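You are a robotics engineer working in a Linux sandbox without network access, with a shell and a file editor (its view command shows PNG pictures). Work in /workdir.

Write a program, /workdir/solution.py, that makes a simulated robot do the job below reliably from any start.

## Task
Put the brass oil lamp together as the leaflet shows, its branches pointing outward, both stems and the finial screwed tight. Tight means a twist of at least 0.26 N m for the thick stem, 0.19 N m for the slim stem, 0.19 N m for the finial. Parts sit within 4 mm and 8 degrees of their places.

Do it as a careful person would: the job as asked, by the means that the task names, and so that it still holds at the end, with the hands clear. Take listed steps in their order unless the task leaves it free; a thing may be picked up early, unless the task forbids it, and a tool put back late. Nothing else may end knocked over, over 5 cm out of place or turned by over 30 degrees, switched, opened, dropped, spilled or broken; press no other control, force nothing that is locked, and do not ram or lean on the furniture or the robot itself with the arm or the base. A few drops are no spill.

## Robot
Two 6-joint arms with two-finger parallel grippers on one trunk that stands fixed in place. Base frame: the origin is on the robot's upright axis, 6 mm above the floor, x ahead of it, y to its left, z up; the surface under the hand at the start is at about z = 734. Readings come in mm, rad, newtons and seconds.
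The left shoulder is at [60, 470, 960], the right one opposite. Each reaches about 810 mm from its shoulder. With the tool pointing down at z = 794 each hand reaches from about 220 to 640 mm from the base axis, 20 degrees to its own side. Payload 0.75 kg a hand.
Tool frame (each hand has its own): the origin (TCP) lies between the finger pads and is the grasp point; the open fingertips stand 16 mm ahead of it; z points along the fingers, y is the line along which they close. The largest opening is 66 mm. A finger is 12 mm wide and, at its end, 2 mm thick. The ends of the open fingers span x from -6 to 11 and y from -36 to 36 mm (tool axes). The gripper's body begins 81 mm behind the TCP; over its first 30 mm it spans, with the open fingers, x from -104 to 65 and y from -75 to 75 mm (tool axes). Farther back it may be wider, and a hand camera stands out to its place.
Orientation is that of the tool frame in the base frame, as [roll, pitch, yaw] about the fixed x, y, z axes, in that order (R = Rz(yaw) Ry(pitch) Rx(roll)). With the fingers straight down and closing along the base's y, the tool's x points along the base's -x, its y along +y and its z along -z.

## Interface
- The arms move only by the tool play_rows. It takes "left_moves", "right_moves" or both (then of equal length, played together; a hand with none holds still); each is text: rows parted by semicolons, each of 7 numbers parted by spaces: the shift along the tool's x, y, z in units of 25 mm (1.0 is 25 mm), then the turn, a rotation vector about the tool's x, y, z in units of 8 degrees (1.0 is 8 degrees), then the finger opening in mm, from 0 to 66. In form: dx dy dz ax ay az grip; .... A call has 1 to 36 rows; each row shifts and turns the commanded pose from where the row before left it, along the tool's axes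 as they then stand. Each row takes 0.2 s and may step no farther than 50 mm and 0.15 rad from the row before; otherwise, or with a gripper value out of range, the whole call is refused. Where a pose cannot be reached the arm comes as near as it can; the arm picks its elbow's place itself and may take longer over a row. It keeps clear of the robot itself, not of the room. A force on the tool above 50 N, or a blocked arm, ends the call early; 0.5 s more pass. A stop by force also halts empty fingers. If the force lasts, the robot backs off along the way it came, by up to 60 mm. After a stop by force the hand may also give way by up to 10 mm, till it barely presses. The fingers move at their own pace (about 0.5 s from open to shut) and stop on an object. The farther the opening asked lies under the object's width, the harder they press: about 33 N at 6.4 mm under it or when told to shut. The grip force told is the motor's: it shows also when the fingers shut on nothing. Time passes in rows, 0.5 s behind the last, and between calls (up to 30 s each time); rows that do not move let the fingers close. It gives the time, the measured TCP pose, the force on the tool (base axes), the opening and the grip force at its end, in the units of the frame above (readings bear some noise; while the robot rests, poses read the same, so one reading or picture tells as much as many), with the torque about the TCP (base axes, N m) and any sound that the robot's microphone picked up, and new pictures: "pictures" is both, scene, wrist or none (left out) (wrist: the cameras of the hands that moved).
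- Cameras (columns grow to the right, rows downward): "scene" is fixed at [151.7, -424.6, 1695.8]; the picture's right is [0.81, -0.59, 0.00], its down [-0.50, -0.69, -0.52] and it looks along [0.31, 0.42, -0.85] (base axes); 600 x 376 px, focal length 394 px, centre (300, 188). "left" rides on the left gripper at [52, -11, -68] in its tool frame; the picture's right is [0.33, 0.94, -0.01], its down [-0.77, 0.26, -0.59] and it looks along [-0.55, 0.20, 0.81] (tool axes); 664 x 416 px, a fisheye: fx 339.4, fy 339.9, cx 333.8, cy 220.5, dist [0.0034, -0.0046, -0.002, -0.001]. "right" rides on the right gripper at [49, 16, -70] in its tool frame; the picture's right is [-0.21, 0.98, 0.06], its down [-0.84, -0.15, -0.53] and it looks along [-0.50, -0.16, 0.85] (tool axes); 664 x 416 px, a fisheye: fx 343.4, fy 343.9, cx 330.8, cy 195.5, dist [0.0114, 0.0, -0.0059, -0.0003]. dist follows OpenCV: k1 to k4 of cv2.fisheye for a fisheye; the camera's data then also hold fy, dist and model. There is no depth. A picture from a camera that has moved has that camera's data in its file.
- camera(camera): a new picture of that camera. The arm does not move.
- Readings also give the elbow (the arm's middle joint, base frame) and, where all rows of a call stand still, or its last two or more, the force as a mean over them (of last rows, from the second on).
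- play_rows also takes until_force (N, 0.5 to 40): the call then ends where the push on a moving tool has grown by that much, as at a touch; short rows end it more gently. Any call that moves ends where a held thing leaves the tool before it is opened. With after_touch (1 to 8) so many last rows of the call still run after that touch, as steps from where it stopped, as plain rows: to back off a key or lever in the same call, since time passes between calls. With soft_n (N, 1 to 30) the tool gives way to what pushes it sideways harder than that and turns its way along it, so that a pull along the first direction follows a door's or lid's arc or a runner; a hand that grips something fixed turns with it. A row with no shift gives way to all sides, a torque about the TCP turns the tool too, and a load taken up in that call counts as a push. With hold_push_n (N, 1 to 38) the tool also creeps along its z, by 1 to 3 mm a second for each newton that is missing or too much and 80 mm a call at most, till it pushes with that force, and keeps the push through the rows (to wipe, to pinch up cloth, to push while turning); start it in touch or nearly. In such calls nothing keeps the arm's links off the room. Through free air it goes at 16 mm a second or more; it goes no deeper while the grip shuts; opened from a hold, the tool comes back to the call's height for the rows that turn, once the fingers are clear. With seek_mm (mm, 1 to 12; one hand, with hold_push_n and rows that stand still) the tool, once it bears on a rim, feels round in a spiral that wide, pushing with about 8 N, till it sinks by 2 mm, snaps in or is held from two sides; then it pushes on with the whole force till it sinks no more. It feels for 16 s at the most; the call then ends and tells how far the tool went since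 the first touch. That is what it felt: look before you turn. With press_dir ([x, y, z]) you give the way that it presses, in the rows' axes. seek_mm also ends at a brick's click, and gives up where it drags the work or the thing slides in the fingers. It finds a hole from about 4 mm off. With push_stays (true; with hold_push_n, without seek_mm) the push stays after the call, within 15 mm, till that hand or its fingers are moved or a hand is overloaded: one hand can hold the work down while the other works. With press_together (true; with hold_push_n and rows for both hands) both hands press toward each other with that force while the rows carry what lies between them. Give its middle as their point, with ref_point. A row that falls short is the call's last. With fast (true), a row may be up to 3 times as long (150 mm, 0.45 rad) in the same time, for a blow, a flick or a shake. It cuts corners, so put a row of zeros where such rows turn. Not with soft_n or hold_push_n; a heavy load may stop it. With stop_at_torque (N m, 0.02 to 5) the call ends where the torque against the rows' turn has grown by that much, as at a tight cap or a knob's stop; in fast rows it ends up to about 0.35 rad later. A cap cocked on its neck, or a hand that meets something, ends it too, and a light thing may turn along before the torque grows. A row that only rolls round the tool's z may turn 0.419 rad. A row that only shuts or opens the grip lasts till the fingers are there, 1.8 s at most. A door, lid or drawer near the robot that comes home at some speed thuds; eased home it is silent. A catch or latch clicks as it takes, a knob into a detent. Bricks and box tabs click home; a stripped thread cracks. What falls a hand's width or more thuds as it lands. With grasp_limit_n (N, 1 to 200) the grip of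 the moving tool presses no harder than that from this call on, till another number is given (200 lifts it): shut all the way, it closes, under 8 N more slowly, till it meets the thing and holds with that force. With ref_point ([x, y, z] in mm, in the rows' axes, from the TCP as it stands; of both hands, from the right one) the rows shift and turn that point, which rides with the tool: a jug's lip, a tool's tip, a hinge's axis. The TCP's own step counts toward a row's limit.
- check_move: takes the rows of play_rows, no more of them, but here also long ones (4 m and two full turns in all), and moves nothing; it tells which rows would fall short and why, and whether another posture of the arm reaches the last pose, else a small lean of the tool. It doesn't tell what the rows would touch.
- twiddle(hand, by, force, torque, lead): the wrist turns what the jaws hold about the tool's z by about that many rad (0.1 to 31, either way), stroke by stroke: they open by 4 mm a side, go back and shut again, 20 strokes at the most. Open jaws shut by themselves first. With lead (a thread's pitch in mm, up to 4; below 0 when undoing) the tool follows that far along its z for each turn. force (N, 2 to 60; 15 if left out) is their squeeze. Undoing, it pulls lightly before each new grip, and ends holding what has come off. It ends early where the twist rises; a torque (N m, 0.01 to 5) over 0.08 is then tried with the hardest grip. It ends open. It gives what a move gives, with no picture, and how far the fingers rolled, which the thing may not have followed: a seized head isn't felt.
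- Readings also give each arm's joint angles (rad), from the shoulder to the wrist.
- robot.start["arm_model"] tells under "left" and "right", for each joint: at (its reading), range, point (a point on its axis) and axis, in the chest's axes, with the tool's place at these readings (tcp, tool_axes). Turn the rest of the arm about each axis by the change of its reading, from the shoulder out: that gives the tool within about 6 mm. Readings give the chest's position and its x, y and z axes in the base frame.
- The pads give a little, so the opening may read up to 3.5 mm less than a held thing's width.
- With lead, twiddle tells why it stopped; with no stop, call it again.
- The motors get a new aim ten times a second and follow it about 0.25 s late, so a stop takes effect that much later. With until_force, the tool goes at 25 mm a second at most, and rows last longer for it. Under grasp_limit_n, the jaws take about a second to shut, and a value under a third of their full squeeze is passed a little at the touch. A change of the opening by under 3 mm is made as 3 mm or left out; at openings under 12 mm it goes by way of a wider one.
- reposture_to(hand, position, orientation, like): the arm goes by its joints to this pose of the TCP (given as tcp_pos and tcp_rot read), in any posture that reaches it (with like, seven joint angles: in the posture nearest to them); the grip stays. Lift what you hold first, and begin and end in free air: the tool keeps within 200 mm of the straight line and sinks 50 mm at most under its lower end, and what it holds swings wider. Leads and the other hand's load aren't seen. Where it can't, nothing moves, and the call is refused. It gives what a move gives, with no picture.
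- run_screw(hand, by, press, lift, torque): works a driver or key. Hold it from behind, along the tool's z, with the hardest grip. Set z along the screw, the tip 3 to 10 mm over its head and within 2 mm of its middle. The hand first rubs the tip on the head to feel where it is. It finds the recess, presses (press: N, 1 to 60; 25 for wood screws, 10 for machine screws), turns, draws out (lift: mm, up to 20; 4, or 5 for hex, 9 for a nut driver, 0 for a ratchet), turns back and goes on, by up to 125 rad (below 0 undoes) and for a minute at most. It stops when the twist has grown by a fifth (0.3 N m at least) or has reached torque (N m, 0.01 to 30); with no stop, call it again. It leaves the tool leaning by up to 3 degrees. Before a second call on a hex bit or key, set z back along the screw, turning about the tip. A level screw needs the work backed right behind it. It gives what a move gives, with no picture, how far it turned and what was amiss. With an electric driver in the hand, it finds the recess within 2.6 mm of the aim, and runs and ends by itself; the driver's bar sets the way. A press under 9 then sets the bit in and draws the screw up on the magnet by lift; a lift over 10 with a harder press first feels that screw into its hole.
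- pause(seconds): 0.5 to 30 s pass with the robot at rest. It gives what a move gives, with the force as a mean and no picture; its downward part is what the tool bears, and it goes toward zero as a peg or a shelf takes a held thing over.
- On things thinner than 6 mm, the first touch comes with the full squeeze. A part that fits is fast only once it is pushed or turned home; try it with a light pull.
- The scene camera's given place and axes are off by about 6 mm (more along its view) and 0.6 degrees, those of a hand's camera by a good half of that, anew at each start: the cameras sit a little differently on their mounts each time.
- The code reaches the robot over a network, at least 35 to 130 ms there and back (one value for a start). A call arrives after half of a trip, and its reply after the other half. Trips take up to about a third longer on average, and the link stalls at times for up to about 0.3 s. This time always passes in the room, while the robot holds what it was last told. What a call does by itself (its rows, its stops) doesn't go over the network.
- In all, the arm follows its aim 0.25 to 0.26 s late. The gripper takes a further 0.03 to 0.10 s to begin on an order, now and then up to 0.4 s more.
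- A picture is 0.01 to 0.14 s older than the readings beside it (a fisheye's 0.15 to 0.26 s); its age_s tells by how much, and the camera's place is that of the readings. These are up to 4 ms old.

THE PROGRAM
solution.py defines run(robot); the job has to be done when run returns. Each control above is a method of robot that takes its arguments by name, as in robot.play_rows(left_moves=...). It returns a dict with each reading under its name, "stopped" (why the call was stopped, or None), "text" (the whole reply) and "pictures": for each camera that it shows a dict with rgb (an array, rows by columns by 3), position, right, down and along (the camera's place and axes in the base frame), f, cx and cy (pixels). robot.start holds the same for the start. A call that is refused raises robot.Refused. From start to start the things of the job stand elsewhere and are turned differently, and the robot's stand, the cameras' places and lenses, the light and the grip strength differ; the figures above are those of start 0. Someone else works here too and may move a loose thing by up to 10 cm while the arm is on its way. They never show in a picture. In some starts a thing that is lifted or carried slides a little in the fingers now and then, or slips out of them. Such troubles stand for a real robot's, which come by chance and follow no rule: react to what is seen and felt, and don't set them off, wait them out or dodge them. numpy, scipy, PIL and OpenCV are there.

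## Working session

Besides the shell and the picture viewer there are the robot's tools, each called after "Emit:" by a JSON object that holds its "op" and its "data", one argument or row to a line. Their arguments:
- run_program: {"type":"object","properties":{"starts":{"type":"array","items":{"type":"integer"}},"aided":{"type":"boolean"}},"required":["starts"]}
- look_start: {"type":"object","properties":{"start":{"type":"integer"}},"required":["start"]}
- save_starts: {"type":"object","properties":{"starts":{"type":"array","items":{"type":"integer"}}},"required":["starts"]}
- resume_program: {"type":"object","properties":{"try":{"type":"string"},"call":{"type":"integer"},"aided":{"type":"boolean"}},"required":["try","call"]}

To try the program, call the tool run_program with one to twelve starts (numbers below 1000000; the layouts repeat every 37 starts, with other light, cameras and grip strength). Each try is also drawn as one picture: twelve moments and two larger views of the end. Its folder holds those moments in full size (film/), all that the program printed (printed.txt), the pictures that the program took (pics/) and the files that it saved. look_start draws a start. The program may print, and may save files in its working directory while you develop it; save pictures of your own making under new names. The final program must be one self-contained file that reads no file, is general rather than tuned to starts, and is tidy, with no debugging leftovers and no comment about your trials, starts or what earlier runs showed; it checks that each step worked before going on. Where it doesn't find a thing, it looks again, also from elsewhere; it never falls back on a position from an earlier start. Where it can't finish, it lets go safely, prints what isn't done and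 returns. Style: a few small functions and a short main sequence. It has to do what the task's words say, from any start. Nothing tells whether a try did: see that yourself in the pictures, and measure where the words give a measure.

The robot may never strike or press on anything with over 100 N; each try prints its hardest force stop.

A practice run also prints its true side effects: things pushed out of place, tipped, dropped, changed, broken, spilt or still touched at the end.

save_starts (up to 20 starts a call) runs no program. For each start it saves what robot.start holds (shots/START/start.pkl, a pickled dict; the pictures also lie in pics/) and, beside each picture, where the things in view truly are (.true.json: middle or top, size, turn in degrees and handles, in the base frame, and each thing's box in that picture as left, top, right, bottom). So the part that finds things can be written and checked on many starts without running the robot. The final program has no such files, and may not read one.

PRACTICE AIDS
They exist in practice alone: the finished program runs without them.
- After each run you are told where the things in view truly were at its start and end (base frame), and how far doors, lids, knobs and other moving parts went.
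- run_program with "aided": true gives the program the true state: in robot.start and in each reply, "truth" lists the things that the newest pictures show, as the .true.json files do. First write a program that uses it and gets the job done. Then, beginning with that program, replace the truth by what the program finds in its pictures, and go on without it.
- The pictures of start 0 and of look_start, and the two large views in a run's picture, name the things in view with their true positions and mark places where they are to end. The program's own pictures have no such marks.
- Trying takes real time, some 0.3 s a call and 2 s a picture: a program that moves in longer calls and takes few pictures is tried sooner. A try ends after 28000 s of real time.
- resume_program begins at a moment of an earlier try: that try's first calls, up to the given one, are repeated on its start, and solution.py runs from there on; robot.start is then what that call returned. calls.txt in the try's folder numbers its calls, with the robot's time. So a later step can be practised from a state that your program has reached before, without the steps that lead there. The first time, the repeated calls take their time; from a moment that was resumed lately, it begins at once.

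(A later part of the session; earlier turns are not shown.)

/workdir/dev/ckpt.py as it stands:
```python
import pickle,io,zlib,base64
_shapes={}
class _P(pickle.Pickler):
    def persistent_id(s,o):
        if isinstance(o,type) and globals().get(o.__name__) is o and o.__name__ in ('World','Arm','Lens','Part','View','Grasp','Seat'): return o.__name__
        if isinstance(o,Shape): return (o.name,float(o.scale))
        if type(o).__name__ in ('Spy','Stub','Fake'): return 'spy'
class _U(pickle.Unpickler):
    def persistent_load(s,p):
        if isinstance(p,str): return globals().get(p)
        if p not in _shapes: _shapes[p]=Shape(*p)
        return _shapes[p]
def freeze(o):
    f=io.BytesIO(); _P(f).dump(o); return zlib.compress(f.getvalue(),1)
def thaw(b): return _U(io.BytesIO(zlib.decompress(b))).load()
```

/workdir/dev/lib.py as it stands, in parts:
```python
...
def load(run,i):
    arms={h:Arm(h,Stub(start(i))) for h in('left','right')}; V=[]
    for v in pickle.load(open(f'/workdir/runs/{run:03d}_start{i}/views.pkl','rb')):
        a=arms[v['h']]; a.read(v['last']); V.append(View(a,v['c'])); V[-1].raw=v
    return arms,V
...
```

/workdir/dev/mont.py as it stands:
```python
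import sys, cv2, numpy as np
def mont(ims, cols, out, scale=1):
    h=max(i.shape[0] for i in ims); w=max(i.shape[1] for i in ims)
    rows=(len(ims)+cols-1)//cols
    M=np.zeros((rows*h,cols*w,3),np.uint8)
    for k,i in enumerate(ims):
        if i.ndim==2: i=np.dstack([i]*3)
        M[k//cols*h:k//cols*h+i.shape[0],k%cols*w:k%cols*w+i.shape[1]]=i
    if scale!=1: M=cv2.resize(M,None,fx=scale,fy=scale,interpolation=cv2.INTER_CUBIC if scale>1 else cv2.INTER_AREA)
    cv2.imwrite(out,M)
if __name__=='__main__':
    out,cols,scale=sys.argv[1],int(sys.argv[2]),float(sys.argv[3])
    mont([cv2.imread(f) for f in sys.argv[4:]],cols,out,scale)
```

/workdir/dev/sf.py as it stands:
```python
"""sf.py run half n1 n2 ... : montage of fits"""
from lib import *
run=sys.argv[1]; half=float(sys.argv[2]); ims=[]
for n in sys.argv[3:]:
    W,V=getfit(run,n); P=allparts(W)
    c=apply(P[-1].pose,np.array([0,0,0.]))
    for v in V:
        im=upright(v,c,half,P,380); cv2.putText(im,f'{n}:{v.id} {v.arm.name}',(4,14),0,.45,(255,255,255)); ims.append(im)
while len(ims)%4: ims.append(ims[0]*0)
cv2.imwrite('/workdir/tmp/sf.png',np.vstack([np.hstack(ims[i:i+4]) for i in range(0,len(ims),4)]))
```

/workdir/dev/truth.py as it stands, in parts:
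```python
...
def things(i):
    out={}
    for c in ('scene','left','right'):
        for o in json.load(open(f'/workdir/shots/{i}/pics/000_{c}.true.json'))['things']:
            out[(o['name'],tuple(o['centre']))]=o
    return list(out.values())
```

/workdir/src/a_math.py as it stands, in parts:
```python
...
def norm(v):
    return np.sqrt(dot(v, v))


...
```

```bash
cd /workdir; grep -E "==|stroke|tighten|accept|set down|in hand" runs/024_start0/printed.txt | cut -c1-190; grep -hE "==|seize|accept|set down|in hand|sunk" runs/025_start0/printed.txt runs/026_start0/printed.txt | cut -c1-150
```

```text
== 88 foot t=136 real=0
== 111 foot t=170 real=27
== 117 drip dish t=178 real=34
148   in hand [-0.4  -0.43 -0.09  0.    0.   -0.  ] off [-2.92  0.05 46.35 -0.01  0.01] like 0.84 lamp [378.51  85.05 735.04]
167   in hand [-0.17  0.43 -0.05  0.01  0.01 -0.01] off [ 0.24  1.44 -0.16 -0.   -0.01] like 0.78 lamp [379.26  84.87 734.79]
176   accept drip dish [ 0.35 -0.73 -0.46  0.   -0.01  0.  ] 0.85 lamp [378.63  85.16 735.12]
== 176 thick stem t=274 real=124
199   in hand [-1.1  -0.04  0.71 -0.   -0.04  0.  ]
205   set down [ 0.09  1.93 -1.82]
== 208 thick stem t=325 real=165
239   in hand [-1.02  0.3   0.65 -0.   -0.   -0.  ] off [-1.93 -4.33 27.51  0.01 -0.  ] like 0.90 lamp [378.51  85.12 734.89]
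252   in hand [ 1.08 -0.18  0.42  0.   -0.01 -0.  ] off [-0.6   0.31  3.6  -0.01 -0.01] like 0.88 lamp [377.98  85.22 734.53]
259   stroke [0.11 0.12 0.09 0.1  0.12 0.15 0.12] [378.05  84.5  830.27] [0.99 0.85 1.21] 36.7
277   stroke [0.08 0.05 0.07 0.03 0.15 0.07 0.1  0.04] [378.2   83.7  828.25] [1.61 1.87 1.05] 37.1
295   stroke [0.08 0.15 0.15 0.13 0.1  0.12 0.15 0.14] [378.08  84.31 826.83] [0.8  0.76 0.97] 36.4
313   stroke [0.04 0.1  0.03 0.07 0.08 0.1  0.04 0.02] [377.9   84.25 825.43] [1.31 0.83 1.16] 36.7
331   stroke [0.08 0.14 0.09 0.08 0.07 0.16 0.13 0.11] [377.78  84.8  824.15] [0.5  0.72 1.36] 37.1
348   tighten 8 0.45 0.1
358   accept thick stem [ 0.39 -0.54 -1.46  0.   -0.01  0.  ] 0.6 lamp [378.67  86.06 734.83]
== 358 hub t=590 real=419
390   in hand [-0.7   0.32 -0.65 -0.02  0.   -0.01] off [-0.73  2.72 49.16 -0.01  0.01] like 0.86 lamp [379.29  85.95 733.56]
409   in hand [ 0.94 -0.   -0.51 -0.    0.03  0.01] off [ 0.4  -1.55 -0.3  -0.03  0.01] like 0.49 lamp [379.36  85.75 733.6 ]
419   accept hub [-0.44  1.28 -1.98  0.01  0.    0.  ] 0.61 lamp [379.18  85.96 734.19]
== 419 slim stem t=697 real=518
441   in hand [ 0.6  -0.05  0.65 -0.   -0.04  0.01]
447   set down [-0.47  1.71 -1.2 ]
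== 450 slim stem t=744 real=565
479   in hand [ 0.13  0.03 -0.44 -0.01 -0.   -0.  ] off [-2.05  0.12 27.4   0.01  0.  ] like 0.97 lamp [378.94  86.11 733.18]
492   in hand [-0.09 -0.06  0.73  0.01  0.01  0.  ] off [-0.99  1.27  2.66  0.01  0.02] like 0.89 lamp [378.36  86.27 733.83]
499   stroke [0.09 0.07 0.08 0.06 0.1  0.12 0.09] [378.94  84.85 932.69] [0.9  0.79 0.8 ] 26.3
517   stroke [0.09 0.09 0.11 0.12 0.08 0.09 0.09 0.06] [378.56  84.93 928.57] [2.32 1.85 1.26] 25.9
535   stroke [0.11 0.09 0.06 0.09 0.08 0.12 0.11 0.08] [378.3   85.48 927.1 ] [1.1  0.94 1.03] 25.9
553   stroke [0.11 0.06 0.1  0.08 0.04 0.1  0.14 0.13] [378.29  85.37 926.2 ] [1.2  0.71 1.  ] 26.3
571   stroke [0.11 0.08 0.1  0.06 0.07 0.07 0.08 0.09] [378.48  85.05 923.17] [1.4  1.56 0.98] 26.3
588   tighten 8 0.4 0.09
596   accept slim stem [-0.52 -0.27 -2.15 -0.01 -0.01  0.  ] 0.96 lamp [377.75  88.15 732.74]
== 596 branch t=984 real=865
== 596 branch t=984 real=0
615   seize right <branch [ 364.5 -287.5  753. ] tilt 78.0> width 13.0 10.0
626   in hand [ 1.06 -0.98 -0.81  0.01 -0.05 -0.1 ] off [ 2.   -0.02 44.15  0.05  0.09] like 0.79 lamp [377.15  83.54 731.77]
639   sunk [ 0.63 -0.03 -0.33]
643   in hand [-0.08 -0.04 -0.02 -0.01 -0.   -0.01] off [ 1.45  0.87  0.72 -0.    0.  ] like 0.84 lamp [379.08  87.06 734.5 ]
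651   accept branch [ 1.44 -0.03  0.56  0.    0.01 -0.04] 0.55 lamp [378.61  85.02 733.08]
== 651 branch t=1065 real=90
671   seize right <branch [ 502.7 -424.2  741.9] tilt 90.6> width 12.6 10.0
692   seize left <branch [ 397.  -129.7  839.4] tilt 31.9> width 8.3 7.3
708   in hand [ 1.81  0.34 -0.96  0.   -0.06 -0.02] off [-2.33  1.12 44.51  0.01  0.06] like 0.82 lamp [379.43  86.56 733.92]
720   sunk [-0.16 -0.43  3.58]
724   in hand [-0.18 -0.09  0.06  0.   -0.01  0.  ] off [-0.44  0.7   3.61  0.    0.02] like 0.82 lamp [379.53  85.77 733.42]
736   in hand [ 1.96  0.48 -1.32  0.   -0.   -0.  ] off [-0.22 -2.33 44.52 -0.    0.02] like 0.93 lamp [379.28  87.17 733.87]
749   sunk [0.55 0.94 1.12]
753   in hand [-0.09  0.1   2.25  0.02  0.05  0.01] off [ 1.45  0.54 -2.32  0.01 -0.04] like 0.63 lamp [379.74  86.29 733.11]
762   accept branch [ 0.91 -1.48  0.41 -0.02  0.03  0.02] 0.67 lamp [379.89  87.62 733.79]
== 762 branch t=1246 real=330
782   seize right <branch [ 589.1 -303.   754.7] tilt 90.6> width 11.9 10.0
802   seize left <branch [565.6  13.2 858.7] tilt 62.9> width 7.9 7.3
817   in hand [0.1  0.23 0.43 0.   0.01 0.01] off [ 2.72  0.18 41.03  0.01 -0.01] like 0.92 lamp [379.22  87.22 733.36]
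830   sunk [ 0.83 -0.67  1.32]
834   in hand [-0.65  0.84  0.79 -0.    0.02 -0.02] off [-0.35 -2.52  0.57 -0.01 -0.02] like 0.79 lamp [379.04  86.63 733.35]
845   in hand [ 0.2  -0.82 -0.71  0.   -0.01  0.03] off [-0.14 -0.82 46.09 -0.01  0.01] like 0.89 lamp [378.52  86.81 733.35]
858   sunk [ 0.47 -0.83  1.3 ]
862   in hand [ 0.08 -0.45 -0.18 -0.01  0.    0.  ] off [-0.21 -1.06  0.99 -0.01 -0.  ] like 0.90 lamp [378.49  86.27 733.75]
== 762 branch t=1246 real=0
781   seize right <branch [ 489.  -287.8  754.7] tilt 88.7> width 11.5 10.0
800   seize left <branch [459.1 -56.7 848.2] tilt 31.3> width 7.9 7.3
816   in hand [ 0.5  -0.28 -0.09  0.    0.01 -0.01] off [ 1.82 -0.88 44.21  0.   -0.02] like 0.96 lamp [378.45  86.48 733.44]
829   sunk [ 0.31 -0.29  0.59]
833   in hand [-0.28  0.35  0.43 -0.    0.    0.  ] off [-0.13 -0.85 -0.11 -0.01  0.  ] like 0.80 lamp [378.7   85.75 733.78]
842   accept branch [ 0.43 -0.34  0.55  0.01  0.04  0.02] 0.93 lamp [378.89  87.94 733.75]
== 842 branch t=1384 real=155
861   seize right <branch [ 588.8 -303.   755.3] tilt 90.9> width 11.5 10.0
866   in hand [ 0.43  0.41  0.21 -0.   -0.01 -0.02]
872   set down [ 2.28 -0.12  0.85]
== 875 branch t=1449 real=208
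893   seize right <branch [541.3 -30.3 742.4] tilt 90.3> width 13.0 10.0
897   in hand [ 1.87  0.94  1.86 -0.02 -0.01  0.03]
902   set down [ 1.44  1.63 -0.6 ]
== 905 branch t=1493 real=246
922   seize right <branch [ 448.9 -479.1  741.6] tilt 89.3> width 14.0 10.0
   at 925 ['mount', 'fetch', 'relocate', 'pick', 'seize']
== 925 branch t=1518 real=265
961   seize right <branch [ 450.8 -477.6  741.7] tilt 89.2> width 14.0 10.0
   at 964 ['mount', 'fetch', 'relocate', 'pick', 'seize']
```

```bash
cd /workdir/dev && cat truth.py; cat > t.py <<'E'
from lib import *
for i in range(18):
    run=20 if i in (0,1,4,5,9,12) else 21
    V=pickle.load(open(f'/workdir/runs/{run:03d}_start{i}/views.pkl','rb'))
    seen={}
    for k,tr in enumerate([things(i)]+[v['truth'] for v in V]):
        for o in tr:
            L=seen.setdefault(o['name'],[])
            for e in L:
                if norm(e[0]-o['centre'])<5: e[2]=k; break
            else: L.append([np.array(o['centre']),k,k])
    for n,L in seen.items():
        if len(L)>(4 if n in('lamp branch','oil cup') else 1): print(i,n,L)
E
python3 t.py
```

```text
import json,glob,os
def things(i):
    out={}
    for c in ('scene','left','right'):
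        for o in json.load(open(f'/workdir/shots/{i}/pics/000_{c}.true.json'))['things']:
            out[(o['name'],tuple(o['centre']))]=o
    return list(out.values())
```

```bash
cd /workdir/dev && cat det.py det.sh plan.py; cat ../src/e_calibrate.py; ls -la ../tmp/world_*.pkl | head -20; python3 -c "import mujoco" 
```

```text
import sys; sys.path.insert(0,'dev')
from lib import *
cv2.setNumThreads(1)
for i in map(int,sys.argv[1:]):
    W,V=world_of(i); t=time.time(); S=W.shapes
    recognise(W,V,[200,-720],[800,720]); found=W.parts
    print(i,len(found),'%.0fs'%(time.time()-t),' '.join('%s%.0f'%(p.name[:2],100*likeness(p,showing(p,V),found)) for p in found),len(W.hints))
    T=[(n,o) for o in alltruth(V) for n in S if n.split()[0] in o['name'] and 'board' not in o['name']]
    off=np.median([min((p.middle-o['centre'] for n,o in T if n==p.name),key=norm,default=0*X) for p in found],0)
    good=[]
    for n,o in T:
        m=[p for p in found if p.name==n and norm(p.middle-off-o['centre'])<10 and abs(np.degrees(np.arccos(p.pose[2,2]))-o['tilt'])<11]; good+=m
        if not m: print('  MISSED',o['name'],o['centre'],o['tilt'])
    for p in found:
        if p not in good: print('  WRONG',p)
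    open(f'tmp/world_{i}.pkl','wb').write(freeze(W))
export OMP_NUM_THREADS=1 OPENBLAS_NUM_THREADS=1
python3 dev/det.py 0 1 2 3 4 5 6 7 8 > tmp/o1 2>&1 & python3 dev/det.py 9 10 11 12 13 14 15 16 17 > tmp/o2 2>&1; wait; cat tmp/o1 tmp/o2 | grep -v '^    *[a-z]* *[a-z]* *\['
import sys; sys.path.insert(0,'dev')
from lib import *
cv2.setNumThreads(1)
ORDER=['drip dish','thick stem','hub','slim stem']+['branch']*4+['cup']*4+['spouted dish','finial']
for i in map(int,sys.argv[1:]):
    W=thaw(open(f'tmp/world_{i}.pkl','rb').read()); W.chance,W.doubt=np.random.default_rng(0),0; t=time.time()
    foot=W.loose('foot')[0]; s=lamp_spot(W,foot); out=[f'{i}: {foot.middle[:2].round()}>{s[:2]} d={[int(norm((s-a.shoulder)[:2])) for a in W.arms]}']
    foot.pose=shift([*s[:2],W.height]); W.lamp.append(foot)
    for name in ORDER:
        log=''
        for step in range(4):
            done=plan=None
            for sq in (0,3):
              for part in W.loose(name):
                if part.shape.symmetry>1 and abs(part.pose[2,2])>.997: part.pose=shift(part.middle)@frame(0*X,Z,part.pose[:3,1])@shift(-part.shape.middle)
                op={a:o for a in W.arms if len((o:=pick_options(W,a,part,sq))[0])}
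                el=lambda g,T=None:'%.0f'%np.degrees(np.arccos(-(part.pose@g.pose if T is None else T)[2,2]))
                if plan:=plan_direct(W,part,op): log+='D'+plan[0].name[0]+el(plan[1]); done=True
                elif name=='branch' and (plan:=plan_handover(W,part,op)): log+='H'+plan[0].name[0]+el(plan[1])+'@%.0f/%.0f'%(plan[1].pose[0,3],plan[3].pose[0,3]); done=True
                elif plan:=plan_set_down(W,part,op): log+='S'+plan[0].name[0]+el(plan[1])+'/'+el(0,plan[2])+' '; part.pose=plan[2]@inv(plan[1].pose); part.pose=shift(part.pose[:3,3]) if part.pose[2,2]>.97 else part.pose
                if plan: log+='!'*(sq>0); break
              if plan: break
            if not plan: log+='NONE' if W.loose(name) else '-'; break
            if done: break
        if not W.loose(name): part=Part(W.shapes[name],pose()); W.parts.append(part)
        part.pose=free_seats(W,name)[0].pose@turn(2,i*.3*(name=='hub')); W.lamp.append(part); out.append(name[:2]+':'+log)
    print(' | '.join(out),'%.0fs'%(time.time()-t),flush=True)
# ---------------------------------------------------------------- calibration on the boards' edges

BOARD = np.array([149.7, 134.7, 12])
BOARD_CORNERS = BOARD * [(1, 1, 0), (-1, 1, 0), (-1, -1, 0), (1, -1, 0)]
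ERROR_SPREAD = np.repeat([0.04, 3, 6, 0.006, 4, 0.003], [6, 2, 1, 3, 3, 3])
VIEW_SPREAD = np.repeat([0.45, 0.0007], 3)
MAP_X, MAP_Y = np.arange(150, 900, 5), np.arange(-850, 850, 5)


def from_above(views, layer, height):
    """For each cell of the map, how many views show it in a layer of theirs."""
    cells = grid(MAP_X, MAP_Y, [height])
    counts = sum(at(getattr(view, layer), view.project(cells)) > 0 for view in views)
    return counts.reshape(len(MAP_X), -1).astype(np.float32)


def spot_board(views, side):
    wood, table = (from_above(views, layer, ROUGH_HEIGHT + 8) for layer in ('wood', 'table'))
    votes = (wood - table) / (from_above(views, 'open', ROUGH_HEIGHT + 8) + 2)
    cells, found = grid(*[np.arange(-240, 241, 5)] * 2, [0]), []
    for yaw in np.arange(-0.6, 0.61, 0.06):
        beyond = (np.abs(apply(turn(2, -yaw), cells)) - BOARD)[:, :2].max(1).reshape(97, 97)
        score = cv2.filter2D(votes, -1, (beyond < 0) * 1.5 - (beyond < 40) * 0.5, borderType=cv2.BORDER_CONSTANT)
        i, j = np.unravel_index((score * (MAP_Y * side > 100)).argmax(), score.shape)
        found.append((score[i, j], MAP_X[i], MAP_Y[j], yaw))
    return max(found)[1:]


def board_poses(bench):
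    return np.array([shift([x, y, bench[0]]) @ turn(2, yaw) for x, y, yaw in bench[2:8].reshape(2, 3)])


def board_rims(bench, camera):
    """Directions (camera frame) to both ends of each line on which a board stands out against the table."""
    corners = apply(board_poses(bench), bench[1] * BOARD_CORNERS)
    a, b = corners.reshape(8, 3), np.roll(corners, -1, 1).reshape(8, 3)
    lift = np.outer(np.cross(b - a, camera[:3, 3] - a)[:, 2] > 0, bench[1] * BOARD[2] * Z)
    return unit(apply(inv(camera), a + lift)), unit(apply(inv(camera), b + lift))


def loosen(slopes, misses, weights):
    """One view's normal equations, allowing for its camera (the first six unknowns) being a little off."""
    weighted = slopes.T * weights
    matrix, vector = weighted @ slopes, weighted @ misses
    gain = matrix[:, :6] @ inv(matrix[:6, :6] + np.diag(VIEW_SPREAD ** -2.0))
    return matrix - gain @ matrix[:6], vector - gain @ vector[:6]


def rim_equations(view, camera, bench, blur):
    rays, inward = view.table_rim
    planes = lambda d: unit(np.cross(*board_rims(bench + d[6:], camera @ from_twist(d[:6]))))
    (a, b), normals = board_rims(bench, camera), planes(np.zeros(15))
    fits = (rays @ np.cross(normals, a).T > 0) & (rays @ np.cross(b, normals).T > 0) & (inward @ normals.T < -0.85)
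    misses = np.where(fits, rays @ normals.T + bench[8], 9)
    line = np.abs(misses).argmin(1)
    misses = misses[np.arange(len(line)), line]
    changes = np.array([planes(d) - normals for d in np.eye(14, 15) * 1e-5]) / 1e-5
    weights = np.maximum(1 - (misses / (3 * blur)) ** 2, 0) ** 2
    slopes = np.c_[np.einsum('ni,pni->np', rays, changes[:, line]), np.ones(len(rays))]
    return *loosen(slopes, misses, weights / blur ** 2), weights.sum()


def calibrate(arms, views):
    """Fits both arms' errors together with the bench: table height, scale, each board's x, y and yaw, edge glow."""
    own = [[view for view in views if view.arm is arm] for arm in arms]
    first = np.r_[np.zeros(36), ROUGH_HEIGHT, 1, spot_board(own[0], 1), spot_board(own[1], -1), 0]
    prior = np.r_[ERROR_SPREAD, ERROR_SPREAD, 20, 0.05, [50, 50, 0.2] * 2, 0.002] ** -2.0
    values = first.copy()
    for blur in np.r_[np.geomspace(0.08, 0.003, 14), [0.003] * 2]:
        matrix, vector, matched = np.diag(prior), prior * (values - first), 0
        for k, arm in enumerate(arms):
            cameras = []
            for change in np.vstack([np.eye(18) * 1e-5, np.zeros(18)]):
                arm.set_errors(values[18 * k:18 * k + 18] + change)
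                mounts = np.array([view.told_mount for view in own[k]]) @ from_twist(arm.errors[6:12])
                cameras.append(arm.forward(np.array([view.q for view in own[k]])) @ mounts)
            for view, moved in zip(own[k], np.swapaxes(cameras, 0, 1)):
                chain = np.zeros((15, 45))
                chain[:6, 18 * k:18 * k + 18], chain[6:, 36:] = to_twist(inv(moved[-1]) @ moved[:-1]).T / 1e-5, np.eye(9)
                part, pull, count = rim_equations(view, moved[-1], values[36:], blur)
                matrix, vector, matched = matrix + chain.T @ part @ chain, vector + chain.T @ pull, matched + count
        values = values - np.linalg.solve(matrix, vector)
    for arm, errors in zip(arms, values[:36].reshape(2, 18)):
        arm.set_errors(errors)
    return values[36:], matched / (1 + sum(len(view.table_rim[0]) for view in views))
-rw-r--r-- 1 agent agent 110647 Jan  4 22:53 ../tmp/world_0.pkl
-rw-r--r-- 1 agent agent  99843 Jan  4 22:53 ../tmp/world_1.pkl
-rw-r--r-- 1 agent agent 113603 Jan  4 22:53 ../tmp/world_10.pkl
-rw-r--r-- 1 agent agent 110364 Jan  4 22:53 ../tmp/world_11.pkl
-rw-r--r-- 1 agent agent 107083 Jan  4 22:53 ../tmp/world_12.pkl
-rw-r--r-- 1 agent agent 114053 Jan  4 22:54 ../tmp/world_13.pkl
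-rw-r--r-- 1 agent agent 105063 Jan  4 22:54 ../tmp/world_14.pkl
-rw-r--r-- 1 agent agent 103707 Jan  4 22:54 ../tmp/world_15.pkl
-rw-r--r-- 1 agent agent 109909 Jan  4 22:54 ../tmp/world_16.pkl
-rw-r--r-- 1 agent agent 110651 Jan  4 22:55 ../tmp/world_17.pkl
-rw-r--r-- 1 agent agent 104838 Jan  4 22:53 ../tmp/world_2.pkl
-rw-r--r-- 1 agent agent 103959 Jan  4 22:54 ../tmp/world_3.pkl
-rw-r--r-- 1 agent agent 106630 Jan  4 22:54 ../tmp/world_4.pkl
-rw-r--r-- 1 agent agent 118004 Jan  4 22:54 ../tmp/world_5.pkl
-rw-r--r-- 1 agent agent 109067 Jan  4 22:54 ../tmp/world_6.pkl
-rw-r--r-- 1 agent agent 103129 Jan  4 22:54 ../tmp/world_7.pkl
-rw-r--r-- 1 agent agent 112051 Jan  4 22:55 ../tmp/world_8.pkl
-rw-r--r-- 1 agent agent 105485 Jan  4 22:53 ../tmp/world_9.pkl
```

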